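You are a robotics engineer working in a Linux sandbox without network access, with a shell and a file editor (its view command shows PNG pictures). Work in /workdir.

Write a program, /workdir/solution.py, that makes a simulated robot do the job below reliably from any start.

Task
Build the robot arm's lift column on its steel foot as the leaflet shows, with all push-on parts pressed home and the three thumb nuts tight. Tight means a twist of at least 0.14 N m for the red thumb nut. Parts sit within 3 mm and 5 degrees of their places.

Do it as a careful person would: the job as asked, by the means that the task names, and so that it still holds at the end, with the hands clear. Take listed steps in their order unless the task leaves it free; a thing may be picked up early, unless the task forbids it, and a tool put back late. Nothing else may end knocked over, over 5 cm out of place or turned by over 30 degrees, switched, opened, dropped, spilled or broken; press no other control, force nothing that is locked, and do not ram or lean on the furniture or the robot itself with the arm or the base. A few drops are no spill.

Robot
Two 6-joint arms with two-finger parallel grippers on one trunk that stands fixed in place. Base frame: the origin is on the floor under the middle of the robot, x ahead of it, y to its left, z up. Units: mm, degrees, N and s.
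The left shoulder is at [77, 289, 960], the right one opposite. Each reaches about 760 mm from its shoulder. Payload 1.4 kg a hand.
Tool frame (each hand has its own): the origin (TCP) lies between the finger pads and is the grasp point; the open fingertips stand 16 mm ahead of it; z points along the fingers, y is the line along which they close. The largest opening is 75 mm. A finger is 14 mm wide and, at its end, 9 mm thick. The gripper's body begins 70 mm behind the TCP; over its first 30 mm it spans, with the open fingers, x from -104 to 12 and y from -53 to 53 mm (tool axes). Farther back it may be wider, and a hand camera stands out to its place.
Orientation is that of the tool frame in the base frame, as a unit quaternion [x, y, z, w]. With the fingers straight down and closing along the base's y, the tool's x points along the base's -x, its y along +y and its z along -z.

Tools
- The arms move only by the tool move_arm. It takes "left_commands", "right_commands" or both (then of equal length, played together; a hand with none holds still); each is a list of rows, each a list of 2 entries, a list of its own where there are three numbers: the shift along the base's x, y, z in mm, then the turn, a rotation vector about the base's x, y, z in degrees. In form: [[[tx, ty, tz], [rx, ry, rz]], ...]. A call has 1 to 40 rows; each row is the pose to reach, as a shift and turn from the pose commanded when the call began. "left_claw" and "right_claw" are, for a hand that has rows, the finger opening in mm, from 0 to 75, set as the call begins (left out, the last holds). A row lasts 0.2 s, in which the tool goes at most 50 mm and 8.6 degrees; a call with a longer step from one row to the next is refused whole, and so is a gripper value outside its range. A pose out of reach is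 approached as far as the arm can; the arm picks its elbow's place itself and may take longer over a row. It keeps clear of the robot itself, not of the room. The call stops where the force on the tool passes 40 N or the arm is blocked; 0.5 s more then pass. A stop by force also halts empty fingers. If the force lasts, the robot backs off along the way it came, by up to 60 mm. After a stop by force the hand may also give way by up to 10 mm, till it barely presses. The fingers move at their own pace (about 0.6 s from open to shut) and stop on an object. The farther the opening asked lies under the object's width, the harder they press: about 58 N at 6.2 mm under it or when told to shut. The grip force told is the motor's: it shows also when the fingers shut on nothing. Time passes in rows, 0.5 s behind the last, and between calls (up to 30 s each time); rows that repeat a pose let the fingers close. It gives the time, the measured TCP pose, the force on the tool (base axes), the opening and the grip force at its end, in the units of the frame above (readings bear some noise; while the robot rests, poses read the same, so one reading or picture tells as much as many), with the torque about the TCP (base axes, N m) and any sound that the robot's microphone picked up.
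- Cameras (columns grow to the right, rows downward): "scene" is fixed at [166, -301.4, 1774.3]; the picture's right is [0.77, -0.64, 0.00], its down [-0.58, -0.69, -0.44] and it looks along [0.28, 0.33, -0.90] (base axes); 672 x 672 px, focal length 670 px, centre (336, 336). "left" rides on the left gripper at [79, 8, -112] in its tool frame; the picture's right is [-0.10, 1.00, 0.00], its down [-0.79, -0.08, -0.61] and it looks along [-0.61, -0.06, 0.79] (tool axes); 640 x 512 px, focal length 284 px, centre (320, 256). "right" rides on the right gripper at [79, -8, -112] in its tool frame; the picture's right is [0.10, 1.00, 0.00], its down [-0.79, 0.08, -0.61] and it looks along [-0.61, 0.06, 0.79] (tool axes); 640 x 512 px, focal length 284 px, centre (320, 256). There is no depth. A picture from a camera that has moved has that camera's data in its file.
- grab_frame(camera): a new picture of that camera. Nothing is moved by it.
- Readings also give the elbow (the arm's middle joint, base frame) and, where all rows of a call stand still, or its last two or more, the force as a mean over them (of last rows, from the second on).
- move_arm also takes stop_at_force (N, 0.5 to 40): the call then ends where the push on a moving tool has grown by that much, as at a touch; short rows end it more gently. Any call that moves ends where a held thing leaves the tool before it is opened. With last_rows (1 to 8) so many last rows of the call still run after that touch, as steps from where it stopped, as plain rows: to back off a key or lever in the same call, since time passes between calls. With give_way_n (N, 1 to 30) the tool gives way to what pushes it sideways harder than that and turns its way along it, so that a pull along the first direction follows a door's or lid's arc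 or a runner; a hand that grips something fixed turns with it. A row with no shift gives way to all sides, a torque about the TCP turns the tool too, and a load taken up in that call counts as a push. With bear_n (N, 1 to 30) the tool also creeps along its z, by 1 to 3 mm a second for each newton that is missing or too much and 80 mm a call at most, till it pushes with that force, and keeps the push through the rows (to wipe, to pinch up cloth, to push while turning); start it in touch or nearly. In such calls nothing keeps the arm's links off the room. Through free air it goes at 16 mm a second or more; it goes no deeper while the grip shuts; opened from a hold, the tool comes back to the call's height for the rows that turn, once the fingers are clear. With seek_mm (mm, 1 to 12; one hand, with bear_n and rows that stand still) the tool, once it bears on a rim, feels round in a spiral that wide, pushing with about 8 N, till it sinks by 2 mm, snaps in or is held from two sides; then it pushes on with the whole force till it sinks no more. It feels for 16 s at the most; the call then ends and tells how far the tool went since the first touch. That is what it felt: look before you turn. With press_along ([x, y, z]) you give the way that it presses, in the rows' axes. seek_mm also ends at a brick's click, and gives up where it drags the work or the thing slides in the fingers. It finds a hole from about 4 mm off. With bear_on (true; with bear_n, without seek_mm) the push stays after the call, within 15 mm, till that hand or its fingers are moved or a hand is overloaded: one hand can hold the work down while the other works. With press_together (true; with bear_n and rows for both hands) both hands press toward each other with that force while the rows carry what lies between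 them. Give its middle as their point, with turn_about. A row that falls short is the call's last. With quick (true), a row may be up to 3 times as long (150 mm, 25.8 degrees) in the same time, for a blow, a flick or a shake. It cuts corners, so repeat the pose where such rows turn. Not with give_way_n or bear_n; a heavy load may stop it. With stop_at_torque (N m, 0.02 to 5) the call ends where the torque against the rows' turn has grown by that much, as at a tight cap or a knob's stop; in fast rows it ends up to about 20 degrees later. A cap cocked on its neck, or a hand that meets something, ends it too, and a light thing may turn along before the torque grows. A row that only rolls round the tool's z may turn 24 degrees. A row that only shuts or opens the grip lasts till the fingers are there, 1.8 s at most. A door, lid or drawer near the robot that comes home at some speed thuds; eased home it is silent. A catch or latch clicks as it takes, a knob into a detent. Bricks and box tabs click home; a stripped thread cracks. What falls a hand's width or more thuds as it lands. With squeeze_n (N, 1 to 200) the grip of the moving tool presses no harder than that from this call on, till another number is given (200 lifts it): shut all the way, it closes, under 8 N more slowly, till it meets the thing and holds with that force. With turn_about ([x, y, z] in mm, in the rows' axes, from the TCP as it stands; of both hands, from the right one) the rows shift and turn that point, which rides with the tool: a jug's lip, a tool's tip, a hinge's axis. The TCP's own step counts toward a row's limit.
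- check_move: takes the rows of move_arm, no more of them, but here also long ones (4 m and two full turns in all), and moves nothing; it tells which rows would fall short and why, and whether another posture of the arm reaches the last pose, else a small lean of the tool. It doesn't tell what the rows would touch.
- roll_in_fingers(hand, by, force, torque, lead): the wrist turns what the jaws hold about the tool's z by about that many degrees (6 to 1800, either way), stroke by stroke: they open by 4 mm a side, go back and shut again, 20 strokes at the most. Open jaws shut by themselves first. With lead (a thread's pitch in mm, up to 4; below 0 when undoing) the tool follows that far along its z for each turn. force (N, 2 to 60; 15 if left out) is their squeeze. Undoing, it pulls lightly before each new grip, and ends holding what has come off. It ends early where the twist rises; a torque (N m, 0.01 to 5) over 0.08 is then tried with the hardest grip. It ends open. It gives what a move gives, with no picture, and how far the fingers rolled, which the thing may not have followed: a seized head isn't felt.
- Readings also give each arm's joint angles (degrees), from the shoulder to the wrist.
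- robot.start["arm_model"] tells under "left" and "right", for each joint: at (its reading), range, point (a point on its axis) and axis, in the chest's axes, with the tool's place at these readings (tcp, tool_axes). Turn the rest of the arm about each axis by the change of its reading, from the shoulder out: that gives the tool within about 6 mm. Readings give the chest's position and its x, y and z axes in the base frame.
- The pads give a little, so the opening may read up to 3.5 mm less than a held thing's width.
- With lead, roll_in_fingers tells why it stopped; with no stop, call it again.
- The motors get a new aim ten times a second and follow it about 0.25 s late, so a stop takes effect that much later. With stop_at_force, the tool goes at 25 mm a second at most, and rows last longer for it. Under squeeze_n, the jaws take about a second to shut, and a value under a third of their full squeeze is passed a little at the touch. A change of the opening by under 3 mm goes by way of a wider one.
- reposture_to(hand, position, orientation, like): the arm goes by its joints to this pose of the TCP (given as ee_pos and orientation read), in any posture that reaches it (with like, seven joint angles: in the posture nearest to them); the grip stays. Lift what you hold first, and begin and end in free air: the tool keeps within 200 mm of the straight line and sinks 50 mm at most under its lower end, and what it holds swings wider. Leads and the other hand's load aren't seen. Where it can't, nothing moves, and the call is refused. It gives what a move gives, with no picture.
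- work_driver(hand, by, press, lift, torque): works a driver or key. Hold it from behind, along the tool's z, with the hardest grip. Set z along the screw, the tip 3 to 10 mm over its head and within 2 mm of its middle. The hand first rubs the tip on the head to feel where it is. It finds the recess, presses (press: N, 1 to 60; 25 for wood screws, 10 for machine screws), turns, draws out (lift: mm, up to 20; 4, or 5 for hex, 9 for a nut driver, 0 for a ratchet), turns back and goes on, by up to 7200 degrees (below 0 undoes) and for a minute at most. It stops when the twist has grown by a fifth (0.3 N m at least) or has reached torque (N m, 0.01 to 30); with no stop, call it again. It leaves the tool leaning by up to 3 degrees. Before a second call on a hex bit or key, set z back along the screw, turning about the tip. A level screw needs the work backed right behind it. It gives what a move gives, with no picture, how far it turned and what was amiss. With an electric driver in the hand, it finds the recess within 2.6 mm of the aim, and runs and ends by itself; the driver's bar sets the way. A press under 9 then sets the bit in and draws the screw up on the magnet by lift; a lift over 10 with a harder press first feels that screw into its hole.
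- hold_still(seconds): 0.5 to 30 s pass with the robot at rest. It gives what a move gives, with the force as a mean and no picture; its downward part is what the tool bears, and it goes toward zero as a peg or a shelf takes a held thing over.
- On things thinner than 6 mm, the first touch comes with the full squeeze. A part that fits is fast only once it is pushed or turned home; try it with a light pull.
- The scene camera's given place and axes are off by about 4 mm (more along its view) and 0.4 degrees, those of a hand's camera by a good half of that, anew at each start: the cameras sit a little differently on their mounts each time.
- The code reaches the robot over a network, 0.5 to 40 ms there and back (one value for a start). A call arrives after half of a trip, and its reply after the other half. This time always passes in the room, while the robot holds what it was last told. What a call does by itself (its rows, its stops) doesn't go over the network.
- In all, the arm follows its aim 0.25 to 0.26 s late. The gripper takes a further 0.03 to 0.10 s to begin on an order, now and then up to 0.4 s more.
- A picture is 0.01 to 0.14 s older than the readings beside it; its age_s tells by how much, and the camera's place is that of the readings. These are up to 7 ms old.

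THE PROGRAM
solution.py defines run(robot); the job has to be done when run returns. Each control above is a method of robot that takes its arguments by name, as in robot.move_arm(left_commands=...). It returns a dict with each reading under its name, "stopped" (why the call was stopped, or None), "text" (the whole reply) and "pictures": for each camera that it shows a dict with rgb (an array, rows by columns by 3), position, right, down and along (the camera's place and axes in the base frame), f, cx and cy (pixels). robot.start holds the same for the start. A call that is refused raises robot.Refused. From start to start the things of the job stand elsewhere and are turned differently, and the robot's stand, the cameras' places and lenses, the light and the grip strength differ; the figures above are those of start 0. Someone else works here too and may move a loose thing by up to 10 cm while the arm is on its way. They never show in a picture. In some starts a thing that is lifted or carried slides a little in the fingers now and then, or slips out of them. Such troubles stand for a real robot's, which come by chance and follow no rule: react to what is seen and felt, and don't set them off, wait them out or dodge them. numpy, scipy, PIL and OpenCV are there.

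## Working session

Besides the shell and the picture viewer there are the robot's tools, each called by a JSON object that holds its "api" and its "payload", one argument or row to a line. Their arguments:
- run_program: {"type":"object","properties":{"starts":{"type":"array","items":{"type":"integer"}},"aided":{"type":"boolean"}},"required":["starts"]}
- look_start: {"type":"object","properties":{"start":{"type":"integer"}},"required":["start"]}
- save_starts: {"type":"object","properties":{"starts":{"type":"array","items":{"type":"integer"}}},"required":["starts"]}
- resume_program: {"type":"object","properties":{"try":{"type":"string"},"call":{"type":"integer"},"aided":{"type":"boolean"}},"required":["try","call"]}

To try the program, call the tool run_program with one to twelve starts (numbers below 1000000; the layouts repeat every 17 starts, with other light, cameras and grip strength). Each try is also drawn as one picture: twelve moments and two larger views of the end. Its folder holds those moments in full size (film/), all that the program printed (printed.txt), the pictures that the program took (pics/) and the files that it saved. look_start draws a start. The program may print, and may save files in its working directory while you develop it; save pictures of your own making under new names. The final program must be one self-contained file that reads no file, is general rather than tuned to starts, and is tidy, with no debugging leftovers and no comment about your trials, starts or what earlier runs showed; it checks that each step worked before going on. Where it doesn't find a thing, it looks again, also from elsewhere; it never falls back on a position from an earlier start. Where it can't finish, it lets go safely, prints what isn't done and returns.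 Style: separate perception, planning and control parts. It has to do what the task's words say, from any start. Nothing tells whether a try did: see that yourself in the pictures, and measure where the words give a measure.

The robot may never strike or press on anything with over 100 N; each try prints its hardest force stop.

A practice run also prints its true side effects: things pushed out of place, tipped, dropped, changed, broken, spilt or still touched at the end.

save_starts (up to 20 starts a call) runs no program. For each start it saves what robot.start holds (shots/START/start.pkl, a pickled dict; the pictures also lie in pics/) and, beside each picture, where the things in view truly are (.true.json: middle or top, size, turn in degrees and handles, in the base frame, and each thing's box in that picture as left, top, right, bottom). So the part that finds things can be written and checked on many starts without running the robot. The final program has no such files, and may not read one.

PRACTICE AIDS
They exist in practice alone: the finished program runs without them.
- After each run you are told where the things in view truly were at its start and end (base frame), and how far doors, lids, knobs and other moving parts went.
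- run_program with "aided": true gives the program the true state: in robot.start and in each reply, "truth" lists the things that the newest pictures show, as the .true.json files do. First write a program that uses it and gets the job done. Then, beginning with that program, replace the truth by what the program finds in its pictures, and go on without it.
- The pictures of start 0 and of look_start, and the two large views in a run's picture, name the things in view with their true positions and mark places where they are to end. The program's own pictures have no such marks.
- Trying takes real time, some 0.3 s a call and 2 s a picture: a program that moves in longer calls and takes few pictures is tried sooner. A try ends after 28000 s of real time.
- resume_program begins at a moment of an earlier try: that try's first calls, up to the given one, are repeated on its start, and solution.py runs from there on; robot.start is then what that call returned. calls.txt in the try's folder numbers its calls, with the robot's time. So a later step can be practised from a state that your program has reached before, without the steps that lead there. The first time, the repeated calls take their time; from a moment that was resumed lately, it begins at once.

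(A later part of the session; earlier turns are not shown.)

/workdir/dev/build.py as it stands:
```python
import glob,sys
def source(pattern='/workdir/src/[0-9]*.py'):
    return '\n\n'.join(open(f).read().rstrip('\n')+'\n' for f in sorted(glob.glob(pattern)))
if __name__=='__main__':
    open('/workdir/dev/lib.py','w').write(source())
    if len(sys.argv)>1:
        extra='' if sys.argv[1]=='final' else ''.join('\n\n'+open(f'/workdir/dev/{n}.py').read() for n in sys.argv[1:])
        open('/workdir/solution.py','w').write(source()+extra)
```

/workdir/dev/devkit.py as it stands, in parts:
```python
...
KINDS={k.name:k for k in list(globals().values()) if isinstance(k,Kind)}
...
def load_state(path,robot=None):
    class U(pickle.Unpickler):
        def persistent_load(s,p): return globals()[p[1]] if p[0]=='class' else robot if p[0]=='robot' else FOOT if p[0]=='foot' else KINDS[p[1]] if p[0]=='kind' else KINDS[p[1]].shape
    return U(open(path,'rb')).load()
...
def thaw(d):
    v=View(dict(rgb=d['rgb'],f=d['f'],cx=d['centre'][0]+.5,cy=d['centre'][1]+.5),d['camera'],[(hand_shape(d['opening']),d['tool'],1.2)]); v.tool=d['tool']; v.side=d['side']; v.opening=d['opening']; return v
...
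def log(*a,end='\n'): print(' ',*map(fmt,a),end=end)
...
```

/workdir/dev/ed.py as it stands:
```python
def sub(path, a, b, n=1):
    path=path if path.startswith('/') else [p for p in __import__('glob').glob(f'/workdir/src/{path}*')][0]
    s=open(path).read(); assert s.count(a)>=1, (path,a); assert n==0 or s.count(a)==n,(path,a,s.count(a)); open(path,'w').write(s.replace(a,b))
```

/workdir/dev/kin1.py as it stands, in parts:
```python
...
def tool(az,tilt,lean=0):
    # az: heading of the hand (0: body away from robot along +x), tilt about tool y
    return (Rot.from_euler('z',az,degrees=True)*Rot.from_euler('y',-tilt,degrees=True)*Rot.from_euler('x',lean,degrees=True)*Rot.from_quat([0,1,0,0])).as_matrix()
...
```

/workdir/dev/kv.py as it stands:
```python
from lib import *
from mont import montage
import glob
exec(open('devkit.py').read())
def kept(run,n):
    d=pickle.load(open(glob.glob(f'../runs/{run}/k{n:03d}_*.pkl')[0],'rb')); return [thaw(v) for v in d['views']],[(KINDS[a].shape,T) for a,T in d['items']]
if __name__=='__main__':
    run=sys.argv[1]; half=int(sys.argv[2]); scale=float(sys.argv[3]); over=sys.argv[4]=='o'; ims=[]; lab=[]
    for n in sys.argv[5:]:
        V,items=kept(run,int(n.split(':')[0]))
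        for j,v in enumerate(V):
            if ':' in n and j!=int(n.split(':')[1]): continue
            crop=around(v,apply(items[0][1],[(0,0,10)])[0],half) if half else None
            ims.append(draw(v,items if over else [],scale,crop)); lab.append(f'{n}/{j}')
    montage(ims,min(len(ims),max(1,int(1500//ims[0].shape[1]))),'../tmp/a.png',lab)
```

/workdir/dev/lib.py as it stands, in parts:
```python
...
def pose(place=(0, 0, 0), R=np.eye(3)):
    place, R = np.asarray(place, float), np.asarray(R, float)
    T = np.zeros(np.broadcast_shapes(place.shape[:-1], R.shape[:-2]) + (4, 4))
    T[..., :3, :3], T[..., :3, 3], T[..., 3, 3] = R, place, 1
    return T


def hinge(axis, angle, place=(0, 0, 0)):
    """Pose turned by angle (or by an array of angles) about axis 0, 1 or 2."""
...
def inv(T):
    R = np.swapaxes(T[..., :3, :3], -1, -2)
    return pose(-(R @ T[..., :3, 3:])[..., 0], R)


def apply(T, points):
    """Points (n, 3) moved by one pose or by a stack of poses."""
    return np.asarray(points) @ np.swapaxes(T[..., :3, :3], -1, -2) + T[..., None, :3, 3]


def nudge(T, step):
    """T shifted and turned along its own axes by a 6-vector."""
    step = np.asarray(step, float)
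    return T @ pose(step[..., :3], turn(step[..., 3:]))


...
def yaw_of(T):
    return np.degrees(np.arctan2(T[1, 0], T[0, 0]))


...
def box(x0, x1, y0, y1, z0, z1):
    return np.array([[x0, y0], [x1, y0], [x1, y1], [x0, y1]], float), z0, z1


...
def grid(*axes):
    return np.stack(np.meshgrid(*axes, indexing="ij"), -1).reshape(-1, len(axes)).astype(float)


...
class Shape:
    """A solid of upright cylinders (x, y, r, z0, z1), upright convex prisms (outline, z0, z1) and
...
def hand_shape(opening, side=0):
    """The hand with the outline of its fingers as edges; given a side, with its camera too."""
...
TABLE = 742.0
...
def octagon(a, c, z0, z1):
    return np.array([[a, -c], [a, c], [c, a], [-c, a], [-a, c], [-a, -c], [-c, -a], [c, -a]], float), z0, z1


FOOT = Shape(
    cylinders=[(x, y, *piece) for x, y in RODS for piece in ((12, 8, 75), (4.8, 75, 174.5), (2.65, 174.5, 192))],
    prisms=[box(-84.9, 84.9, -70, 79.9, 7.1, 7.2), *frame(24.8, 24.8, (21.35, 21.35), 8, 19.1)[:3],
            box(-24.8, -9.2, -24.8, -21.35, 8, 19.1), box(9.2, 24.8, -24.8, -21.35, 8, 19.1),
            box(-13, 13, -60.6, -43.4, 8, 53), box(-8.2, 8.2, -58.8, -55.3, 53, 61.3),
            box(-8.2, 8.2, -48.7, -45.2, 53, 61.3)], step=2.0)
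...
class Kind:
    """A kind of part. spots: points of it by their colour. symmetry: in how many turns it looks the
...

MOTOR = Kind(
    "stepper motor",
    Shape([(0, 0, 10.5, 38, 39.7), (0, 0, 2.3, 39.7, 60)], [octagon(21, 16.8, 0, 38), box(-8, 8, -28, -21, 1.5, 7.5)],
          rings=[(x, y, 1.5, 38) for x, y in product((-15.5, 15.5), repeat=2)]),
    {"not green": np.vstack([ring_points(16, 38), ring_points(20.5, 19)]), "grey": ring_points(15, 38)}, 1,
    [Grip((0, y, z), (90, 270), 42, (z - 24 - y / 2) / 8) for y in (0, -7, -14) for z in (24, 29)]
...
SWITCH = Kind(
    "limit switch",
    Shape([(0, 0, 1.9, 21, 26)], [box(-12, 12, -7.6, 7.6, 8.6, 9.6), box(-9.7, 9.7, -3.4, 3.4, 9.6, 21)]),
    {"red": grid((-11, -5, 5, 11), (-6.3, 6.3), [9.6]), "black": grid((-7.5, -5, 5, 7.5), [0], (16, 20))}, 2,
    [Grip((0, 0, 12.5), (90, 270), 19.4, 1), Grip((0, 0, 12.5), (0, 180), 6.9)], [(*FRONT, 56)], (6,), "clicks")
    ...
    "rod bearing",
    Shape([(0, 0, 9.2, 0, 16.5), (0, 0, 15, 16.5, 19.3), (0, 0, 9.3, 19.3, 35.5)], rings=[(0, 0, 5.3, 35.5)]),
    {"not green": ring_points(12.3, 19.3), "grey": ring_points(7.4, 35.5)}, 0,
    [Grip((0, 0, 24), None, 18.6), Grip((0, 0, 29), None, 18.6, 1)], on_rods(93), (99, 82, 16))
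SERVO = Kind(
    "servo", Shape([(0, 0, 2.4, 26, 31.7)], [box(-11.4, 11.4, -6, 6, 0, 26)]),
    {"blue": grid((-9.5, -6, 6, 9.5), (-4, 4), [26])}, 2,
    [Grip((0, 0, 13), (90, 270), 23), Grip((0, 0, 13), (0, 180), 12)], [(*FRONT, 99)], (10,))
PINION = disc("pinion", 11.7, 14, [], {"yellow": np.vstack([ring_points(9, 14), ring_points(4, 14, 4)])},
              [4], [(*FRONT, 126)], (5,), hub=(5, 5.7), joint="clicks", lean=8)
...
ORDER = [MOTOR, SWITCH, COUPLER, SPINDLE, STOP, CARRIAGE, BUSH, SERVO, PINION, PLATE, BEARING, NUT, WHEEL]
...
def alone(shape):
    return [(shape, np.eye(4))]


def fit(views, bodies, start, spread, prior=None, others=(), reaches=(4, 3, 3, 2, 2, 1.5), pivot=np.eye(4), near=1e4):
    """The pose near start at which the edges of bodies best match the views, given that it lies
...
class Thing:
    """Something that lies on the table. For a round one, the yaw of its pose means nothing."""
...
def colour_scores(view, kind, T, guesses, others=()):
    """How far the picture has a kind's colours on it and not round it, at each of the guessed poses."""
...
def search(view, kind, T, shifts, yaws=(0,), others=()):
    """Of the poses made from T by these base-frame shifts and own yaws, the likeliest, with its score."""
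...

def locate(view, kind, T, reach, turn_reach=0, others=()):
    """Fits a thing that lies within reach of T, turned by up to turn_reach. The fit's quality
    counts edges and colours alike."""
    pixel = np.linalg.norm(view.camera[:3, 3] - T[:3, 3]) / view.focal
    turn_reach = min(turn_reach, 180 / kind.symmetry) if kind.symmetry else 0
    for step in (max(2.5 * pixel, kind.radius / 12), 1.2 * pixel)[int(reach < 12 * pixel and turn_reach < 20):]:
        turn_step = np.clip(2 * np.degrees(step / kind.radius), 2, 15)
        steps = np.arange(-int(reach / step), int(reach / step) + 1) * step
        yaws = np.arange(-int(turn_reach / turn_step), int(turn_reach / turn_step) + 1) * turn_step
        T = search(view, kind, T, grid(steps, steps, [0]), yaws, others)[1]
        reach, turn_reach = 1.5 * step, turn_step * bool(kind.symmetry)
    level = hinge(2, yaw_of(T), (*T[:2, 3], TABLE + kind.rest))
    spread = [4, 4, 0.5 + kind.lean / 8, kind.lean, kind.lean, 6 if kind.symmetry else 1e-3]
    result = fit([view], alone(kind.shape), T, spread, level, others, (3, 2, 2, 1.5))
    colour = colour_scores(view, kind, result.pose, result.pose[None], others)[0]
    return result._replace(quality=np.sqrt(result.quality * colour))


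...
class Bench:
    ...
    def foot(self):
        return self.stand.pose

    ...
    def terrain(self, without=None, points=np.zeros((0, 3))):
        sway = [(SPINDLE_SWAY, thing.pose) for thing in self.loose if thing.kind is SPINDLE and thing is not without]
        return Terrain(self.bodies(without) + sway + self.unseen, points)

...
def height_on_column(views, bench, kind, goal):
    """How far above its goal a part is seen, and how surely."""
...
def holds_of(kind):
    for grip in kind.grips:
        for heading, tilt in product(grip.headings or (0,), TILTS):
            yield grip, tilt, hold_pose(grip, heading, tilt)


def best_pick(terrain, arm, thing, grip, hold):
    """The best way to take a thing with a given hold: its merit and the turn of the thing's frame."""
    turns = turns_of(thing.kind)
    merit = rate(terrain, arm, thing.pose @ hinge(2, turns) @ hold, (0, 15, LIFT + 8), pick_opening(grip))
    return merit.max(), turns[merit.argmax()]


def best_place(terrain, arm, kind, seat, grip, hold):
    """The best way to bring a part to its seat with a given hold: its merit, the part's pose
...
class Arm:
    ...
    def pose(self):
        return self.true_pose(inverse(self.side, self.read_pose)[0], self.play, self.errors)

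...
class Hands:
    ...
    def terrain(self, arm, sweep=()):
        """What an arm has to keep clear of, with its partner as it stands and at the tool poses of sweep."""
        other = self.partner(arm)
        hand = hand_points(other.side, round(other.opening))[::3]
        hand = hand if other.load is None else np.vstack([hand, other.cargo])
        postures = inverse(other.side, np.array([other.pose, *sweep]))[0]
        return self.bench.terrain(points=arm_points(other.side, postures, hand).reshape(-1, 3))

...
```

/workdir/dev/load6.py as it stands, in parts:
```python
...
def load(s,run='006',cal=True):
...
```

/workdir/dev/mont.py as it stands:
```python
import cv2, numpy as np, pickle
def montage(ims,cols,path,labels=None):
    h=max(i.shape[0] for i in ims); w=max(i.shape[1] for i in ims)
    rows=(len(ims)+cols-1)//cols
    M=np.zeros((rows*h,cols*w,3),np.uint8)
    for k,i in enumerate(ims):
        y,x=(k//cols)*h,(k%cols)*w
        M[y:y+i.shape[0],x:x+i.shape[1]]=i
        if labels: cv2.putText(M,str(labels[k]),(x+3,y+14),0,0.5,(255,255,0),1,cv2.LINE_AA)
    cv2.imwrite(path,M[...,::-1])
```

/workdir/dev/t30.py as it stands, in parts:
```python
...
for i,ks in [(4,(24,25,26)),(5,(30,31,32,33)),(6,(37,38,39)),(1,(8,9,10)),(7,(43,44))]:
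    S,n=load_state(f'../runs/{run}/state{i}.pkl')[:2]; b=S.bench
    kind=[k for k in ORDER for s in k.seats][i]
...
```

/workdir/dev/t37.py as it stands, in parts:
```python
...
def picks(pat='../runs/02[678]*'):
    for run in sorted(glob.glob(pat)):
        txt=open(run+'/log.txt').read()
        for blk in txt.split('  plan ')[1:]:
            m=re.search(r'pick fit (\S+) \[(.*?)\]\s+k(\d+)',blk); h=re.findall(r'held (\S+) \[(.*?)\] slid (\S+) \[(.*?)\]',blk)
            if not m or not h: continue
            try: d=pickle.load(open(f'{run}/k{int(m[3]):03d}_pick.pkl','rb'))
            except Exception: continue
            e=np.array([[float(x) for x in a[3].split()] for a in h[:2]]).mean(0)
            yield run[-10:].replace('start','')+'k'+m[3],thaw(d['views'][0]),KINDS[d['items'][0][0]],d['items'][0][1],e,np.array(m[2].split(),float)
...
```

View /workdir/tmp/a.png

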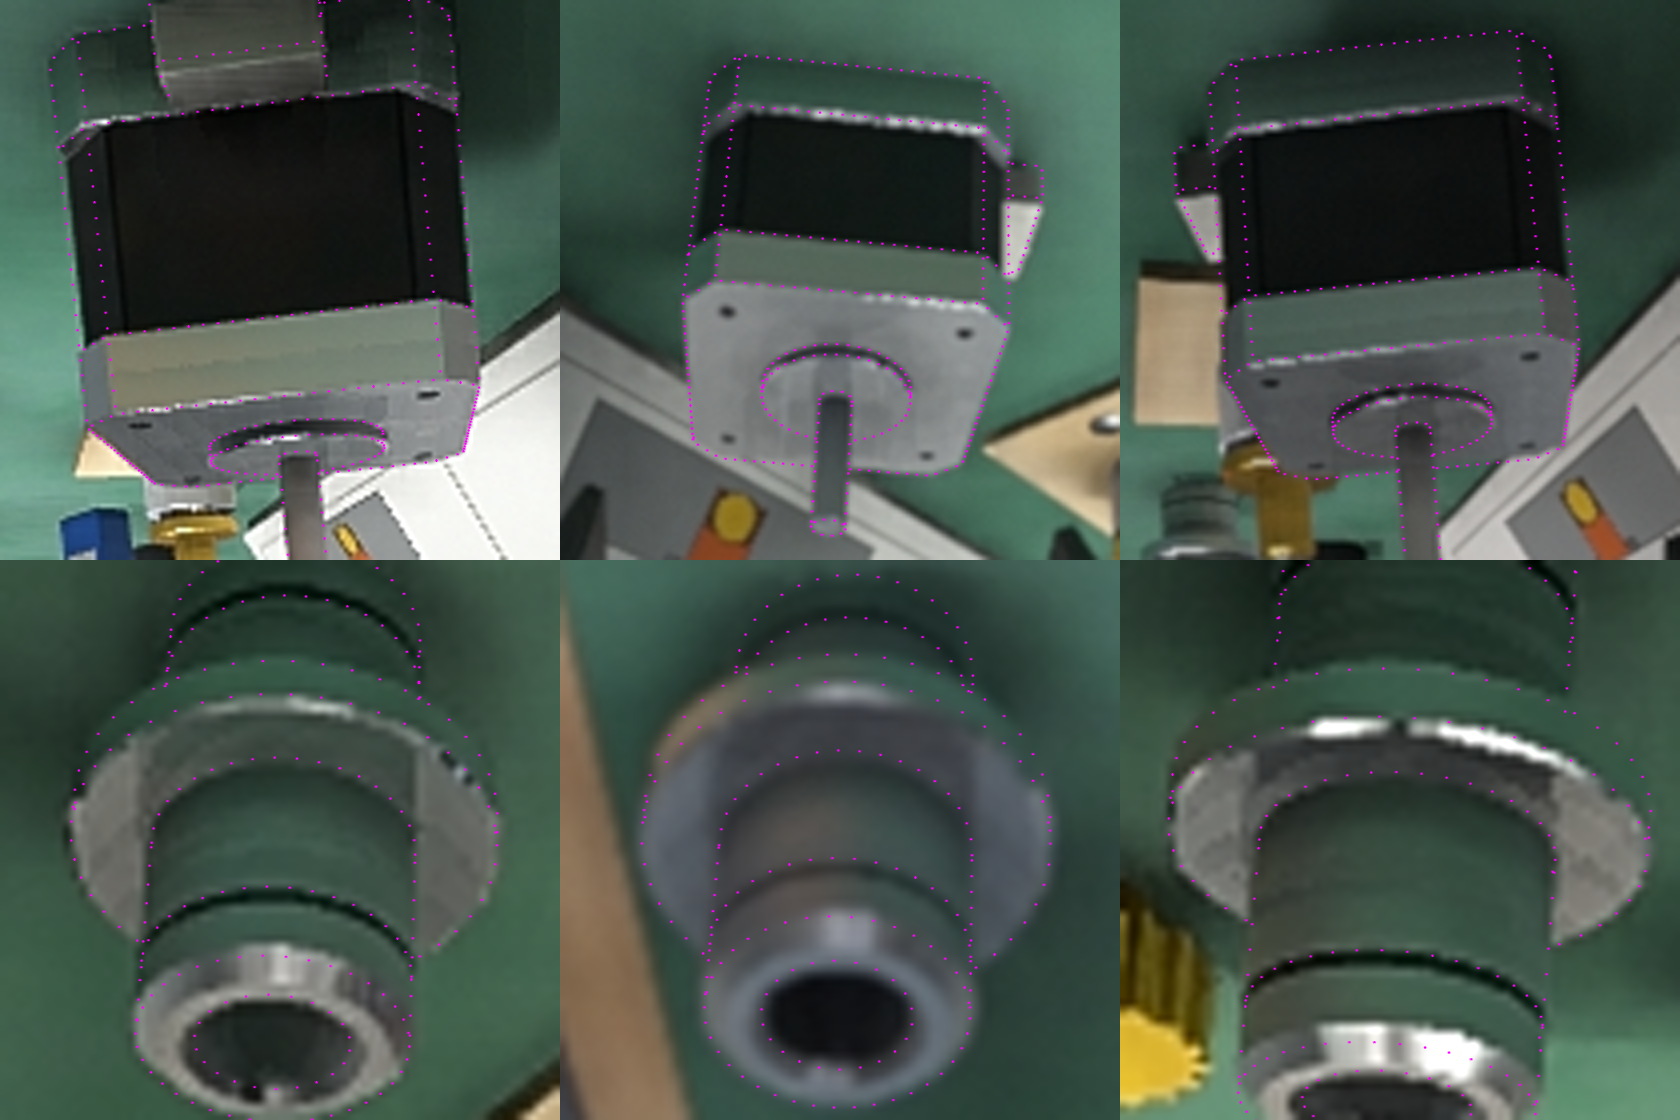

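```bash
cd /workdir; du -sh runs/* | sort -k2 | awk '{printf "%s:%s ",$2,$1}' | sed 's/runs\///g'; echo; ls runs/012_start17 runs/013_start34 runs/014_start44 runs/020_start10 | head -60 | tr '\n' ' '; cat dev/t35.py; cat dev/dry.py; ls runs/029_start79/ runs/029_start79/pics
```

```text
002_start0:952K 003_start1:32M 003_start13:25M 003_start4:32M 004_start15:28M 004_start3:17M 005_start0:1.3M 005_start4:1.2M 006_start0:1.3M 006_start11:1.3M 006_start2:37M 006_start3:1.2M 006_start5:1.4M 006_start9:37M 007_start10:1.1M 007_start5:1.2M 008_start10:37M 008_start5:37M 009_start10:6.8M 010_start10:1.1M 011_start0:13M 011_start10:11M 011_start5:56M 012_start17:30M 012_start18:33M 012_start20:29M 012_start22:25M 012_start26:30M 012_start28:29M 012_start29:25M 012_start32:28M 013_start34:23M 013_start35:1.8M 013_start37:21M 013_start39:1.8M 013_start43:29M 014_start44:6.9M 014_start46:3.7M 015_start10:960K 016_start0:72M 016_start2:22M 017_start0:1.4M 018_start0:1.2M 019_start0:1.3M 020_start0:3.2M 020_start1:29M 020_start10:3.1M 021_start10:1.2M 022_start0:3.2M 022_start1:125M 022_start10:21M 022_start4:19M 022_start6:89M 023_start4:7.9M 024_start4:14M 025_start10:16M 026_start52:58M 026_start55:46M 026_start56:53M 026_start57:25M 026_start58:45M 026_start59:24M 026_start60:18M 026_start61:48M 026_start63:48M 026_start67:58M 027_start52:31M 027_start53:33M 027_start56:27M 027_start58:2.4M 027_start60:27M 027_start62:33M 028_start68:155M 028_start69:140M 028_start70:162M 028_start71:2.2M 028_start72:140M 028_start73:131M 028_start74:2.4M 028_start75:4.2M 028_start79:68M 029_start79:5.5M 
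runs/012_start17: calls.txt film.png log.pkl log.txt printed.txt solution.py  runs/013_start34: calls.txt film.png log.pkl log.txt printed.txt solution.py state0.pkl  runs/014_start44: calls.txt film.png k001_pick.pkl k002_sense.pkl k003_sense.pkl k004_sense.pkl k005_done.pkl log.txt printed.txt solution.py state0.pkl state1.pkl  runs/020_start10: calls.txt error.pkl film.png k001_pick.pkl log.txt printed.txt solution.py state0.pkl from lib import *
exec(open('devkit.py').read())
class R: pass
S,n=load_state(f'../runs/{sys.argv[1]}/error.pkl',R())[:2]
for v in S.views: print(v.arm.name[0],v.tool[:3,3].round().astype(int),round(180-lean_of(v.tool)),len(v.sightings),'F'*any(t.kind is STAND for t,*_ in v.sightings),end=' | ')
print(); print(S.bench.foot[:3,3],yaw_of(S.bench.foot),S.bench.mat.ravel(),S.bench.fixtures[0][1][:3,3])
print([(t.kind.name[:5],*t.pose[:2,3].round().astype(int).tolist(),round(float(t.quality),2)) for t in S.bench.loose])
import lib,sys
from lib import *
src=open('devkit.py').read(); exec(src,lib.__dict__); from lib import *
verbose='-v' in sys.argv; notes=[]
class Fake:
    Refused=ValueError
    def __init__(s,start):
        s.start=start; s.r={k:v for k,v in start.items() if k not in('pictures','truth')}; s.r['stopped']=None; s.n=0; s.width=0; s.all=[]; s.truth=[]; s.rows=0; s.clock=0
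        s.cmd={h:pose(start[h+'_ee_pos'],Rotation.from_quat(start[h+'_orientation']).as_matrix()) for h in SIDES}
    def move_arm(s,**k):
        s.n+=1
        for h in SIDES:
            if h+'_commands' in k:
                R=np.array([[[0]*3]*2]+k[h+'_commands'],float); s.rows+=len(R)+1.5
                assert np.linalg.norm(np.diff(R[:,0],axis=0),axis=1).max()<=50,'long row'
                M=turn(R[:,1]); d=turn_vector(M[1:]@M[:-1].transpose(0,2,1)); assert np.linalg.norm(d,axis=1).max()<=(25 if k.get('quick') else 8.6),'wide row'
                T=s.cmd[h]; s.cmd[h]=T=pose(T[:3,3]+R[-1,0],M[-1]@T[:3,:3])
                s.r[h+'_ee_pos']=T[:3,3]; s.r[h+'_orientation']=Rotation.from_matrix(T[:3,:3]).as_quat()
                if h+'_claw' in k: s.r[h+'_grip_width']=k[h+'_claw'] or s.width
        return dict(s.r,stopped='torque' if 'stop_at_torque' in k else None)
def log(*a,end=''):
    if verbose: print(*map(fmt,a))
    if a[0]=='vantage' and a[1]<0.12: notes.append(f'v{a[1]:.2f}')
    if a[0]=='plan': notes.append(('' if a[1] else 'R')+f'{a[2][0]}{a[6]}'+(f' m{a[4]:.0f}' if a[4]<20 and a[1] else '')+(f' d{a[11]}' if a[11] else '')+(' SHAFT' if a[9]==4.6 else '')+(f' s{a[13]:.0f}' if a[13] else ''))
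    if a[0]=='TROUBLE': notes.append(f'TR {a[1][8:40]} {a[2][14:]}')
lib.log=log; lib.keep=lib.tell=lambda *a:0
Insertion.sense=lambda s,h:s.arm.pose@s.load.place; Insertion.inspect=lambda s:(0,1)
Arm.look=lambda s:None; lib.locate=lambda v,k,T,*a:Fit(T,1,1,0)
ScrewOn.passes=lambda s,g:(s.swing(-s.plan.stroke,3,step=8),True)[1]
Scout.gather=Scout.follow_foot=ScrewOn.centre=lambda *a,**k:None
pick0=Fitter.pick
def pick(s,plan,thing): plan.arm.robot.width=plan.grip.width-1; return pick0(s,plan,thing)
Fitter.pick=pick
def setup(s):
    d=pickle.load(open(f'../shots/{s}/start.pkl','rb')); R=Fake(d); arms=[Arm(R,h) for h in SIDES]
    b=truth_bench(sum((json.load(open(f'../shots/{s}/pics/000_{c}.true.json'))['things'] for c in('scene','left','right')),[]))
    rng=np.random.default_rng(s)
    for k in ORDER:
        while sum(t.kind is k for t in b.loose)<len(k.seats):
            t=Thing(k,pose((*b.foot[:2,3],TABLE))); sp=b.free_spots(t); sp=sp[(sp[:,0]>240)&(sp[:,0]<b.mat[1,0]-150)]; t.pose=pose(sp[rng.integers(len(sp))]); b.loose.append(t)
    H=Hands(arms,b); return R,H,Fitter(H,Scout(H))
if __name__=='__main__':
  lo,hi=map(int,sys.argv[1].split('-'))
  for s in map(int,[a for a in sys.argv[2:] if a!='-v']):
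    R,H,F=setup(s); b=H.bench; t0=time.process_time(); print('S',s,end=': ')
    for i,(kind,seat) in enumerate([(k,x) for k in ORDER for x in k.seats][:hi]):
        notes.clear(); n=len(b.built)
        try:
            if i>=lo: F.fit_part(kind,seat)
        except (Trouble,Failure,AssertionError) as e:
            notes.append(f'ERR {e} @'+'>'.join(f.f_code.co_name for f,_ in traceback.walk_tb(e.__traceback__))[18:])
            frames=[f for f,_ in traceback.walk_tb(e.__traceback__)]
            for a in H.arms: a.load=None; T=tool_at((270,470*a.side,1020),39*a.side,10); R.cmd[a.name]=a.aim=T; a.let_go(OPEN)
        if len(b.built)==n:
            b.built.append((kind.shape,pose(seat))); same=[t for t in b.loose if t.kind is kind]
            if len(same)>len(kind.seats)-1-kind.seats.index(seat): b.loose.remove(same[0])
        if i>=lo: print(kind.name.split()[-1][:4],*notes,end='; ',flush=True)
    print('| calls',R.n,'t',round(R.rows*0.2),'cpu',round(time.process_time()-t0),flush=True)
runs/029_start79/:
calls.txt
film
film.png
my_a.png
my_b.png
pics
printed.txt
solution.py

runs/029_start79/pics:
293_left.json
293_left.png
295_left.json
295_left.png
```

```bash
cd /workdir/dev; cat ed.py; cat > e1.py <<'E'
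from ed import sub
sub('30','''MOTOR = Kind(
    "stepper motor",
    Shape([(0, 0, 10.5, 38, 39.7), (0, 0, 2.3, 39.7, 60)], [octagon(21, 16.8, 0, 38), box(-8, 8, -28, -21, 1.5, 7.5)],
''','''MOTOR = Kind(
    "stepper motor",
    Shape([(0, 0, 10.5, 38, 39.7), (0, 0, 2.3, 39.7, 60)],
          [octagon(21, 16.8, 0, 9), octagon(20.6, 15, 9, 30), octagon(21, 16.8, 30, 38), box(-8, 8, -28, -21, 1.5, 7.5)],
''')
sub('30','''    Shape([(0, 0, 9.2, 0, 16.5), (0, 0, 15, 16.5, 19.3), (0, 0, 9.3, 19.3, 35.5)], rings=[(0, 0, 5.3, 35.5)]),
''','''    Shape([(0, 0, 9.2, 0, 16.5), (0, 0, 15, 16.5, 19.3), (0, 0, 9.3, 19.3, 35.2)],
          rings=[(0, 0, 5.4, 35.5)] + [(0, 0, 9.3, z) for z in (3.8, 5.1, 29.9, 31.2)]),
''')
sub('43','''def locate(view, kind, T, reach, turn_reach=0, others=()):
    """Fits a thing that lies within reach of T, turned by up to turn_reach. The fit's quality
    counts edges and colours alike."""
''','''def judged(view, kind, result, others):
    """A fit whose quality counts edges and colours alike."""
    colour = colour_scores(view, kind, result.pose, result.pose[None], others)[0]
    return result._replace(quality=np.sqrt(result.quality * colour))


def locate(view, kind, T, reach, turn_reach=0, others=()):
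    """Fits a thing that lies on the table within reach of T, turned by up to turn_reach."""
''')
sub('43','''    result = fit([view], alone(kind.shape), T, spread, level, others, (3, 2, 2, 1.5))
    colour = colour_scores(view, kind, result.pose, result.pose[None], others)[0]
    return result._replace(quality=np.sqrt(result.quality * colour))
''','''    return judged(view, kind, fit([view], alone(kind.shape), T, spread, level, others, (3, 2, 2, 1.5)), others)


def relocate(view, kind, T, reach, others):
    """Fits a thing that is known to lie at about T, in a view from close by. Such a view tells
    well in which direction the thing lies, and badly how far off."""
    across = np.linalg.svd([T[:3, 3] + [0, 0, min(kind.height / 2, 20)] - view.camera[:3, 3]])[2][1:]
    steps = np.arange(-reach, reach + 0.1, 0.75)
    T = search(view, kind, T, grid(steps, steps) @ across, (0, -3, 3, -6, 6) if kind.symmetry else (0,), others)[1]
    spread = [0.5, 0.5, 0.5, kind.lean, kind.lean, 4 if kind.symmetry else 1e-3]
    return judged(view, kind, fit([view], alone(kind.shape), T, spread, None, others, (3, 2, 2, 1.5)), others)
''')
E
python e1.py; python build.py; cat > t38.py <<'E'
from t37 import *
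rows={}
for tag,v,k,T,e,off in picks():
    ray=T[:3,3]-v.camera[:3,3]; D=np.linalg.norm(ray); ray/=D; fw=np.cross(v.tool[:3,1],[0,0,1]); fw*=np.sign(fw@v.tool[:3,0]*-1)
    X=T@inv(nudge(np.eye(4),off)); r=relocate(v,k,X,7.5,[]); d=r.pose[:3,3]-T[:3,3]; q0=locate(v,k,X,8,6).quality
    rows.setdefault(k.name,[]).append((e[0],e[2],d@fw,d[2],r.quality,q0,np.degrees(np.arcsin(-ray[2]))))
for name,R in rows.items():
    R=np.array(R); f=lambda a:f'{a.mean():.1f}±{a.std():.1f}'
    print(f'{name[:10]:10} n{len(R)} err x {f(R[:,0])} z {f(R[:,1])} | new x {f(R[:,0]-R[:,2])} z {f(R[:,1]-R[:,3])} | q {R[:,4].min():.2f} {R[:,4].mean():.2f} old {R[:,5].min():.2f} {R[:,5].mean():.2f} worst',R[abs(R[:,0]-R[:,2]).argmax()].round(1))
for run,n,off in (('028_start79',37,[7.1,-2.1,0.1,0,0,0]),('028_start70',2,[2.2,-9.7,0,0,0,-.4]),('028_start79',42,[-.2,-11.8,0,0,0,0]),('028_start70',48,[-10.2,1.7,0,0,0,0]),('028_start70',49,[6.6,1.5,1,0,0,0]),('028_start68',71,[6.5,-10.2,0,0,0,0])):
    V,I=kept(run,n); T=I[0][1]; k=[k for k in ORDER if k.shape is I[0][0]][0]; X=T@inv(nudge(np.eye(4),off)); r=relocate(V[0],k,X,7.5,[]); print(run,n,round(r.quality,2),r.pose[:3,3]-X[:3,3],r.pose[:3,3]-T[:3,3])
E
time python t38.py
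```

```text
def sub(path, a, b, n=1):
    path=path if path.startswith('/') else [p for p in __import__('glob').glob(f'/workdir/src/{path}*')][0]
    s=open(path).read(); assert s.count(a)>=1, (path,a); assert n==0 or s.count(a)==n,(path,a,s.count(a)); open(path,'w').write(s.replace(a,b))
stepper mo n13 err x 0.5±2.0 z -0.5±1.4 | new x -0.0±0.7 z -0.4±1.4 | q 0.71 0.82 old 0.72 0.82 worst [ 1.6 -0.5 -0.  -0.1  0.8  0.8 85. ]
shaft coup n10 err x -0.4±0.7 z 1.0±0.9 | new x -0.4±0.6 z 1.1±0.9 | q 0.70 0.88 old 0.71 0.88 worst [-0.8 -1.   0.5 -0.2  0.8  0.8 23.3]
spindle    n10 err x -0.5±0.9 z 0.7±0.7 | new x -0.4±0.9 z 0.4±0.7 | q 0.82 0.91 old 0.82 0.91 worst [-1.4 -0.6  0.7 -0.4  0.9  0.9 61. ]
top plate  n16 err x -0.9±0.7 z 0.6±0.6 | new x -0.8±0.7 z 0.6±0.5 | q 0.51 0.70 old 0.51 0.71 worst [-2.4  1.2 -0.1  0.1  0.8  0.8 42.1]
ball beari n14 err x 0.0±0.9 z 0.2±0.8 | new x 0.2±0.6 z 0.1±0.7 | q 0.67 0.84 old 0.67 0.84 worst [-1.5 -1.1 -0.2  0.1  0.8  0.8 27.1]
hand wheel n8 err x 0.7±1.1 z -0.3±0.9 | new x 0.6±0.8 z -0.2±0.9 | q 0.74 0.78 old 0.73 0.79 worst [ 1.6 -0.4  0.1 -0.   0.8  0.8 52. ]
bump stop  n30 err x -1.1±1.5 z 1.4±0.8 | new x -0.9±1.3 z 1.3±0.8 | q 0.76 0.88 old 0.76 0.88 worst [-3.4  1.4 -0.3  0.1  0.9  0.9 26.1]
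carriage   n9 err x -0.4±0.5 z 0.7±0.6 | new x -0.3±0.3 z 0.6±0.7 | q 0.68 0.80 old 0.67 0.80 worst [-1.6  0.7 -0.9  0.3  0.9  0.9 21.6]
servo      n7 err x -0.6±0.9 z 1.2±1.5 | new x -0.3±0.7 z 0.9±1.7 | q 0.80 0.87 old 0.82 0.87 worst [-1.1  4.   0.1 -0.   0.9  0.9 46.7]
pinion     n7 err x -0.4±0.7 z 0.0±1.6 | new x -0.8±0.8 z -0.0±1.7 | q 0.67 0.82 old 0.68 0.81 worst [ 0.5  0.2  2.4 -1.1  0.8  0.8 32.4]
thumb nut  n22 err x 0.7±1.2 z -0.1±1.4 | new x 0.5±1.0 z -0.1±1.1 | q 0.82 0.94 old 0.82 0.94 worst [ 3.7  0.4  0.4 -0.1  1.   1.  23.1]
rod bearin n19 err x 0.4±1.1 z 1.0±1.0 | new x 0.2±1.5 z 1.0±0.9 | q 0.54 0.74 old 0.53 0.75 worst [-1.9  1.2  1.2 -0.5  0.8  0.8 32.2]
limit swit n6 err x -0.8±1.5 z -0.3±1.3 | new x -0.5±1.4 z -0.4±1.0 | q 0.80 0.86 old 0.81 0.85 worst [-3.6  0.4 -0.5  0.4  0.8  0.8 46.2]
028_start79 37 0.65 [-1.08 -2.89  3.13] [-2.81  4.31  3.02]
028_start70 2 0.87 [ 0.28  0.24 -1.71] [ 7.59  6.99 -1.7 ]
028_start79 42 0.29 [-9.07 -2.03 -4.06] [ 1.25  3.7  -4.05]
028_start70 48 0.26 [-5.36 -0.49 -6.03] [ 4.65  2.11 -6.05]
028_start70 49 0.22 [2.03 6.98 6.25] [-3.39  2.93  5.25]
028_start68 71 0.08 [ 3.58 -7.11  1.91] [-4.89  1.52  1.91]
real	1m1.192s
user	0m56.233s
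sys	0m6.234s
```

```bash
cd /workdir/dev; cat > t39.py <<'E'
from kv import *
import re,lib
lib.log=lambda *a,**k:None
class R: pass
def dones(pat,names):
    for run in sorted(glob.glob('../runs/'+pat)):
        step=None
        txt=open(run+'/log.txt').read()
        for blk in txt.split('== ')[1:]:
            i=int(blk.split()[0])
            for m in re.finditer(r'k(\d+)\n  on column .*\n  (seen at .*|pull .*)',blk):
                try: d=pickle.load(open(f'{run}/k{int(m[1]):03d}_done.pkl','rb'))
                except Exception: continue
                k=KINDS[d['items'][0][0]]
                if names and not any(n in k.name for n in names): continue
                try: b=load_state(f'{run}/state{i}.pkl',R())[0].bench
                except Exception as e: continue
                b.built=[(FOOT,np.eye(4))]+[(kk.shape,T) for (_,T),(kk,_) in zip(b.built[1:],[(k,s) for k in ORDER for s in k.seats])]
                b.loose=[t for t in b.loose if t.kind is not k]
                V=[thaw(v) for v in d['views']]
                for v in V[1:]: v.blockers+=[(hand_shape(V[0].opening,V[0].side),V[0].tool,0.6)]
                yield run[8:].replace('_start','/')+'k'+m[1],V,b,k,d['items'][0][1],m[2]
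if __name__=='__main__':
    for tag,V,b,k,G,line in dones(sys.argv[1],sys.argv[2:]):
        h,s=height_on_column(V,b,k,G); print(tag,k.name[:6],len(V),f'{h:.1f} {s:.2f} | was',line[:70])
E
time python t39.py '02[678]*' motor pinion
```

```text
026/52k4 steppe 2 -0.4 0.90 | was seen at -0.16 0.68  truth ([-0.5 -0.5],[0.0 60.0],0,0)
026/55k4 steppe 2 -0.1 0.50 | was seen at 0.07 0.51  truth ([0.3 -0.5],[0.0 60.0],0,0)
026/56k5 steppe 2 -0.4 0.91 | was seen at -0.45 0.87  truth ([-0.4 0.5],[0.0 60.0],0,0)
026/58k24 pinion 2 -0.0 0.75 | was seen at -0.00 0.75  truth ([-0.1 0.9],[1.0 15.0],0,0)
026/63k26 pinion 2 -0.8 0.23 | was seen at -0.82 0.23 snap truth ([0.1 3.0],[0.0 13.0],0,0)
026/67k14 steppe 2 -0.2 0.71 | was seen at 0.11 0.51  truth ([-0.3 -0.5],[0.0 60.0],-1,0)
027/62k6 steppe 1 -0.2 0.58 | was seen at -0.24 0.57  truth ([0.1 -0.7],[0.0 60.0],0,0)
028/68k6 steppe 2 -0.7 0.86 | was seen at -0.55 0.82  truth ([-0.3 -0.5],[0.0 60.0],0,0)
028/68k62 pinion 1 -3.4 0.65 | was seen at -3.4 0.65 snap truth ([1.0 0.9],[0.0 13.0],0,0)
028/69k4 steppe 2 -0.5 0.68 | was seen at -0.03 0.49  truth ([0.5 0.5],[0.0 60.0],1,0)
028/69k53 pinion 2 -1.3 0.82 | was seen at -1.32 0.82 snap truth ([0.0 -0.1],[0.0 13.0],0,0)
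028/70k6 steppe 2 -0.4 0.55 | was seen at -0.58 0.71  truth ([-0.4 0.5],[0.0 60.0],0,0)
028/70k67 pinion 2 -1.2 0.00 | was seen at -1.21 0.00 snap truth ([-1.0 -0.0],[0.0 13.0],0,0)
028/72k5 steppe 2 -0.4 0.52 | was seen at -0.06 0.50  truth ([-0.7 0.5],[0.0 60.0],0,0)
028/72k55 pinion 2 -1.1 0.83 | was seen at -1.07 0.83 snap truth ([1.0 -0.0],[0.0 13.0],0,0)
028/73k56 pinion 2 -0.9 0.92 | was seen at -0.86 0.92 snap truth ([1.0 -0.1],[0.0 13.0],0,0)
real	0m15.171s
user	0m11.984s
sys	0m1.546s
```

```bash
cd /workdir/dev; cat > t40.py <<'E'
from kv import *
import re
class R: pass
FOOTS={0:(466,6),1:(352,-16),2:(507,9),3:(286,44),4:(352,-32),5:(378,-66),6:(405,110),7:(467,21),8:(448,60),9:(353,174),10:(348,10),11:(348,39),12:(366,93),13:(351,166),14:(435,9),15:(448,10),16:(365,-29)}
for run in sorted(glob.glob('../runs/02[268]*')):
    f=sorted(glob.glob(run+'/state*.pkl'),key=lambda s:int(re.search(r'state(\d+)',s)[1]))
    try: S=load_state(f[0],R())[0]
    except Exception as e: print(run,e); continue
    n=int(run.split('start')[1]); c=apply(S.bench.foot,[(0,5,0)])[0][:2]; a=S.hands.arms
    print(n,f'L{n%17}','off',(c-FOOTS[n%17]).round(1),'L',a[0].errors[:12].round(1),'R',a[1].errors[6:12].round(1))
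E
python t40.py
```

```text
0 L0 off [6.8 0.8] L [ 0.1  0.2  0.1 -0.7 -0.2  1.7  5.   1.1  1.   0.1 -0.7  0. ] R [-5.  -1.1  2.2 -0.2 -0.1  0. ]
1 L1 off [ 2.3 -0.3] L [-0.7  0.7 -0.2 -0.4  1.6  3.6  0.3  1.7  0.4  0.1 -1.  -0. ] R [-0.3 -1.7  2.1 -0.1 -1.   0. ]
10 L10 off [ 1.5 -0.7] L [-0.3  0.2 -0.5  0.5  0.6  3.6  0.8  1.2  0.4  0.1 -0.4 -0. ] R [-0.7 -1.1 -0.8 -0.2 -0.5  0. ]
4 L4 off [ 5.7 -2.7] L [-0.5  0.4 -0.2 -1.5  1.2  4.2 -0.8 -0.5  1.2  0.2 -0.8 -0. ] R [ 0.8  0.5  1.7 -0.1 -0.8  0. ]
6 L6 off [-5.9 -1.5] L [-0.4  0.4 -0.1  0.8  1.   2.4 -2.2 -0.3 -0.6  0.  -0.8 -0. ] R [ 1.9  0.3 -0.1 -0.3 -1.   0. ]
52 L1 off [ 2.2 -0.9] L [-0.7  0.6 -0.2 -0.4  1.6  3.6  0.   1.5  0.4  0.1 -0.9 -0. ] R [-0.1 -1.5  1.8 -0.1 -0.9  0. ]
55 L4 off [ 5.1 -1.9] L [-0.6  0.4 -0.1 -1.6  1.3  3.9 -1.1  0.   1.3  0.2 -0.9 -0. ] R [ 1.  -0.   0.4 -0.  -0.5  0. ]
56 L5 off [-0.7 -1.4] L [-0.3  0.3  0.   0.7  0.8  1.   2.2 -1.1  0.8  0.  -0.6 -0. ] R [-2.2  1.2  2.8 -0.3 -0.4  0. ]
57 L6 off [-5.6 -1.3] L [-0.4  0.3  0.   0.8  1.   2.2 -2.3 -0.5  0.8  0.  -0.7 -0. ] R [ 2.3  0.5 -0.1 -0.2 -1.   0. ]
58 L7 off [-11.2  -1.1] L [-0.5  0.6 -0.1  2.   0.6  0.9 -2.7  1.2  0.2  0.  -0.7 -0. ] R [ 3.  -1.2 -0.6 -0.3 -0.9  0. ]
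59 L8 off [-1.9  8.9] L [ 0.5  0.3 -0.6  3.   1.2 -5.9  6.2 -0.9 -0.6  0.1 -0.   0. ] R [-6.3  0.9  1.4 -0.3 -0.7  0. ]
60 L9 off [-13.9   6.7] L [-0.4  0.1  0.7  2.4  1.8 -0.2 -0.9  2.9 -0.6 -0.1 -0.8 -0. ] R [ 1.2 -2.8 -0.6 -0.3 -1.   0. ]
61 L10 off [ 1.4 -0.3] L [-0.2  0.  -0.5  0.5  0.9  3.8  0.5  1.1  0.2  0.2 -0.1 -0. ] R [-0.5 -1.  -1.2 -0.2 -0.6  0. ]
63 L12 off [-5.8  1. ] L [-0.1  0.4  0.1  1.2  0.4  0.8 -0.7  0.6  0.6  0.1 -0.7 -0. ] R [ 0.7 -0.6  1.7 -0.3 -0.8 -0. ]
67 L16 off [ 3.2 -2.8] L [-0.8  0.5 -0.5 -1.8  1.3  0.7 -3.2 -0.7  0.7  0.1 -0.9 -0. ] R [ 3.3  0.7  0.3 -0.  -0.9  0. ]
68 L0 off [8.3 1.3] L [ 0.1  0.4 -0.3 -0.5 -0.   1.7  4.5  1.3  0.7  0.1 -0.7  0. ] R [-4.5 -1.3  3.4 -0.2 -0.   0. ]
69 L1 off [ 2.2 -0.5] L [-0.7  0.8 -0.2 -0.5  1.5  3.6  0.   2.   1.2  0.1 -1.  -0. ] R [-0.3 -2.1  0.8 -0.  -1.1  0. ]
70 L2 off [-10.6  -2.2] L [-0.8  0.1  0.  -0.2  0.3 -1.8 -7.6  0.2  2.4  0.2 -0.4 -0. ] R [ 7.9 -0.1 -1.9 -0.2 -0.9 -0. ]
71 L3 off [-6.2 -0.8] L [ 0.2  0.5  0.1  2.4 -0.6  1.4  4.4  0.5 -1.1  0.2 -1.   0. ] R [-4.5 -0.5  0.8 -0.2 -1.5  0. ]
72 L4 off [ 4.8 -3.5] L [-0.7  0.5 -0.1 -1.6  1.4  4.  -1.1 -0.6  1.2  0.1 -0.9 -0. ] R [ 0.6  0.4  0.4 -0.  -0.6  0. ]
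73 L5 off [-0.5 -1.5] L [-0.2  0.1  0.3  0.4  0.6  0.8  3.2 -1.4  0.5  0.2 -0.7 -0. ] R [-3.   1.3  2.6 -0.2 -0.4  0. ]
74 L6 off [ 460.4 -276.9] L [-0.6 -0.1  0.1  0.8  0.9  1.9 -0.3  1.4  1.1 -0.  -0.1 -0. ] R [-0.3 -1.6 -0.2 -0.  -0.8  0. ]
75 L7 off [-10.7  -0.5] L [-0.4  0.5 -0.1  2.   0.3  0.7 -2.5  1.1 -0.   0.1 -0.7 -0. ] R [ 2.4 -1.   0.6 -0.4 -0.5  0. ]
79 L11 off [-3.   0.1] L [-1.2 -0.4 -0.3 -0.5  4.1  1.6 -5.4 -2.1  2.2 -0.   0.2 -0. ] R [ 5.3  2.1  1.7 -0.1 -0.7  0. ]
```

```bash
cd /workdir/dev; cat t33.py; python t35.py 028_start71; cat > t41.py <<'E'
from kv import *
class R: pass
def load(run,name='error.pkl'):
    S=load_state(f'../runs/{run}/{name}',R())[0]; return S
def table(S,kind,seat,thing):
    b=S.bench; ter=b.terrain(); t2=b.terrain(without=thing); rows=[]
    for arm,(grip,tilt,hold) in product(S.hands.arms,holds_of(kind)):
        m,goal,drop,_=best_place(ter,arm,kind,b.foot@pose(seat),grip,hold); p=best_pick(t2,arm,thing,grip,hold)[0]
        rows.append((m,p,arm.name[0],grip.point,grip.width,tilt,round(yaw_of(hold)),drop))
    print('place',[(round(r[0]),round(r[1]),*r[2:]) for r in sorted(rows,key=lambda r:-r[0])[:8] if r[0]>-50])
    print('pick',[(round(r[0]),round(r[1]),*r[2:]) for r in sorted(rows,key=lambda r:-r[1])[:8] if r[1]>-50])
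if __name__=='__main__':
    S=load('028_start71'); b=S.bench
    table(S,MOTOR,MOTOR.seats[0],[t for t in b.loose if t.kind is MOTOR][0])
    sw=[t for t in json.load(open('../shots/3/pics/000_scene.true.json'))['things']+json.load(open('../shots/3/pics/000_right.true.json'))['things'] if 'switch' in t['name']][0]; print(sw)
    t=Thing(SWITCH,hinge(2,sw['yaw'],(171,-226,TABLE))); b.loose.append(t); b.built.append((MOTOR.shape,pose(MOTOR.seats[0])))
    table(S,SWITCH,SWITCH.seats[0],t)
    S=load('028_start79'); b=S.bench; print(b.fixtures[0][1][:3,3],b.mat.ravel())
    for k in (SERVO,PINION): table(S,k,k.seats[0],[t for t in b.loose if t.kind is k][0])
E
python t41.py
```

```text
from dry import *
import lib
STEPS=[(k,x) for k in ORDER for x in k.seats]
def stage(s,i):
    R,H,F=setup(s); b=H.bench
    for kind,seat in STEPS[:i]:
        b.built.append((kind.shape,pose(seat))); b.loose.remove([t for t in b.loose if t.kind is kind][0])
    return H,b,*STEPS[i]
def table(s,i,grips=None,pick=True):
    H,b,kind,seat=stage(s,i); ter=b.terrain(); print('S',s,kind.name,b.foot[:2,3],yaw_of(b.foot))
    thing=[t for t in b.loose if t.kind is kind][0]; print('  lies',thing.pose[:2,3],yaw_of(thing.pose)); t2=b.terrain(thing)
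    if grips: kind.grips=grips
    for arm in H.arms:
        P=[];Q=[]
        for g,tilt,h in holds_of(kind):
            m=best_place(ter,arm,kind,b.foot@pose(seat),g,h); tag=(g.point,g.width,int(wrap(yaw_of(h)-180)),tilt)
            if m[0]>0: P.append((round(m[0]),m[2],*tag))
            m=best_pick(t2,arm,thing,g,h)
            if m[0]>0: Q.append((round(m[0]),*tag))
        print('  ',arm.name,'place',len(P),sorted(P)[::-1][:5]); 
        if pick: print('     pick',len(Q),sorted(Q)[::-1][:4])
if __name__=='__main__':
    table(15,0); table(11,0); table(11,11); table(11,12)
    D=[Grip((0,0,z),(45,135,225,315),53.5) for z in (24,30)]
    for s in (15,11,3,4,5,16,10): table(s,0,D,False)
l [ 328  103 1003] 12 7 F | l [ 305  283 1017] 0 3 F | l [ 436  266 1026] 23 0  | l [ 453  104 1022] 23 0  | l [ 280   -6 1002] 12 10 F | r [ 328  -99 1005] 14 6 F | r [ 306 -284 1014] 3 10 F | r [ 469 -261  988] 25 1  | r [ 450 -101 1027] 25 1  | r [ 274   13 1002] 14 4 F | r [176  58 948] 19 2 F | l [182  16 951] 19 3 F | r [ 353 -325  839] 2 5  | r [ 214 -224  858] 8 6 F | r [ 439 -182  844] 14 7  | r [ 215 -209  860] 8 6 F | l [203 187 838] 2 1 F | r [ 181 -319  932] 2 6  | r [ 237 -277  862] 8 9  | r [ 369 -274  839] 2 5  | r [ 510 -286  839] 2 4  | r [ 545 -290  945] 25 1  | r [ 233 -106  861] 8 6 F | r [ 363 -105  839] 2 8  | r [473 -69 896] 14 4  | r [508 -64 927] 35 1  | l [190 101 932] 2 2 F | l [332 155 962] 14 2 F | l [487  88 897] 3 3 F | l [543 183 985] 25 0  | l [230 253 862] 8 2 F | l [359 259 839] 2 2 F | l [478 286 844] 25 1  | l [568 348 950] 25 0  | r [ 214 -209  861] 8 6 F | l [208 259 930] 8 2 F | 
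[274.81  43.44 742.  ] -93.1205964757751 [ 148. -314.  688.  332.] [496.  10. 742.]
[('stepp', 417, 77, 0.85), ('shaft', 255, -178, 0.94), ('spind', 437, -47, 0.89), ('bump ', 274, -116, 0.93), ('bump ', 356, -322, 0.92), ('bump ', 291, -314, 0.89), ('carri', 241, 252, 0.89), ('rod b', 248, -262, 0.84), ('rod b', 362, -93, 0.83), ('servo', 418, -303, 0.84), ('pinio', 213, -81, 0.87), ('top p', 391, 226, 0.91), ('thumb', 536, -249, 0.97), ('thumb', 179, -144, 0.93), ('thumb', 472, -263, 0.95), ('hand ', 374, -174, 0.91), ('rod b', 190, -277, 0.74), ('ball ', 436, -192, 0.88)]
place []
pick [(-99, 17, 'r', (0, 0, 42), 4.6, 16, 102, 0), (-99, 17, 'r', (0, 0, 42), 4.6, 24, 102, 0), (-99, 17, 'r', (0, 0, 42), 4.6, 16, 106, 0), (-99, 17, 'r', (0, 0, 42), 4.6, 24, 106, 0), (-99, 17, 'l', (0, 0, 42), 4.6, 0, 18, 0), (-99, 17, 'l', (0, 0, 42), 4.6, -5, 18, 0), (-99, 17, 'r', (0, 0, 42), 4.6, 16, 98, 0), (-99, 17, 'l', (0, 0, 42), 4.6, 8, 18, 0)]
{'name': 'limit switch module', 'centre': [178.0, -225.0, 755.0], 'size': [24.0, 15.0, 26.0], 'yaw': -12.0, 'tilt': 0, 'foot_top_z': [742.0, 768.0]}
place [(14, -99, 'r', (0, 0, 12.5), 6.9, 24, 180, 0), (14, -99, 'r', (0, 0, 12.5), 6.9, 24, 0, 0), (14, -99, 'r', (0, 0, 12.5), 6.9, 32, 180, 0), (14, -99, 'r', (0, 0, 12.5), 6.9, 32, 0, 0), (13, -99, 'l', (0, 0, 12.5), 6.9, 32, 180, 0), (13, -99, 'l', (0, 0, 12.5), 6.9, 32, 0, 0), (11, -99, 'l', (0, 0, 12.5), 6.9, 24, 180, 0), (11, -99, 'l', (0, 0, 12.5), 6.9, 24, 0, 0)]
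pick []
[554. 104. 742.] [ 200. -264.  742.  382.]
place [(16, -99, 'l', (0, 0, 13), 23, 8, -90, 0), (16, -99, 'l', (0, 0, 13), 23, 8, 90, 0), (16, -99, 'l', (0, 0, 13), 23, 0, -90, 0), (16, -99, 'l', (0, 0, 13), 23, 0, 90, 0), (16, 15, 'r', (0, 0, 13), 23, 39, -90, 0), (16, 15, 'r', (0, 0, 13), 23, 39, 90, 0), (15, 15, 'r', (0, 0, 13), 23, 45, -90, 0), (15, 15, 'r', (0, 0, 13), 23, 45, 90, 0)]
pick [(16, 15, 'r', (0, 0, 13), 23, 39, -90, 0), (16, 15, 'r', (0, 0, 13), 23, 39, 90, 0), (15, 15, 'r', (0, 0, 13), 23, 45, -90, 0), (15, 15, 'r', (0, 0, 13), 23, 45, 90, 0), (15, 13, 'r', (0, 0, 13), 23, 51, -90, 0), (15, 13, 'r', (0, 0, 13), 23, 51, 90, 0), (15, 13, 'r', (0, 0, 13), 23, 32, -90, 0), (15, 13, 'r', (0, 0, 13), 23, 32, 90, 0)]
place [(17, -99, 'l', (0, 0, 4), 23.4, 8, 180, 0), (17, -99, 'r', (0, 0, 4), 23.4, 56, 180, 0), (17, -99, 'r', (0, 0, 4), 23.4, 60, 180, 0), (16, -99, 'l', (0, 0, 4), 23.4, 16, 180, 0), (16, 3, 'r', (0, 0, 4), 23.4, 51, 180, 0), (16, 3, 'r', (0, 0, 4), 23.4, 45, 180, 0), (16, 15, 'r', (0, 0, 4), 23.4, 0, 180, 0), (16, 15, 'r', (0, 0, 4), 23.4, -5, 180, 0)]
pick [(16, 15, 'r', (0, 0, 4), 23.4, -18, 180, 0), (16, 15, 'r', (0, 0, 4), 23.4, -15, 180, 0), (16, 15, 'r', (0, 0, 4), 23.4, -21, 180, 0), (16, 15, 'r', (0, 0, 4), 23.4, -10, 180, 0), (16, 15, 'r', (0, 0, 4), 23.4, -26, 180, 0), (16, 15, 'r', (0, 0, 4), 23.4, -5, 180, 0), (16, 15, 'r', (0, 0, 4), 23.4, 0, 180, 0), (15, 12, 'r', (0, 0, 4), 23.4, -30, 180, 0)]
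```

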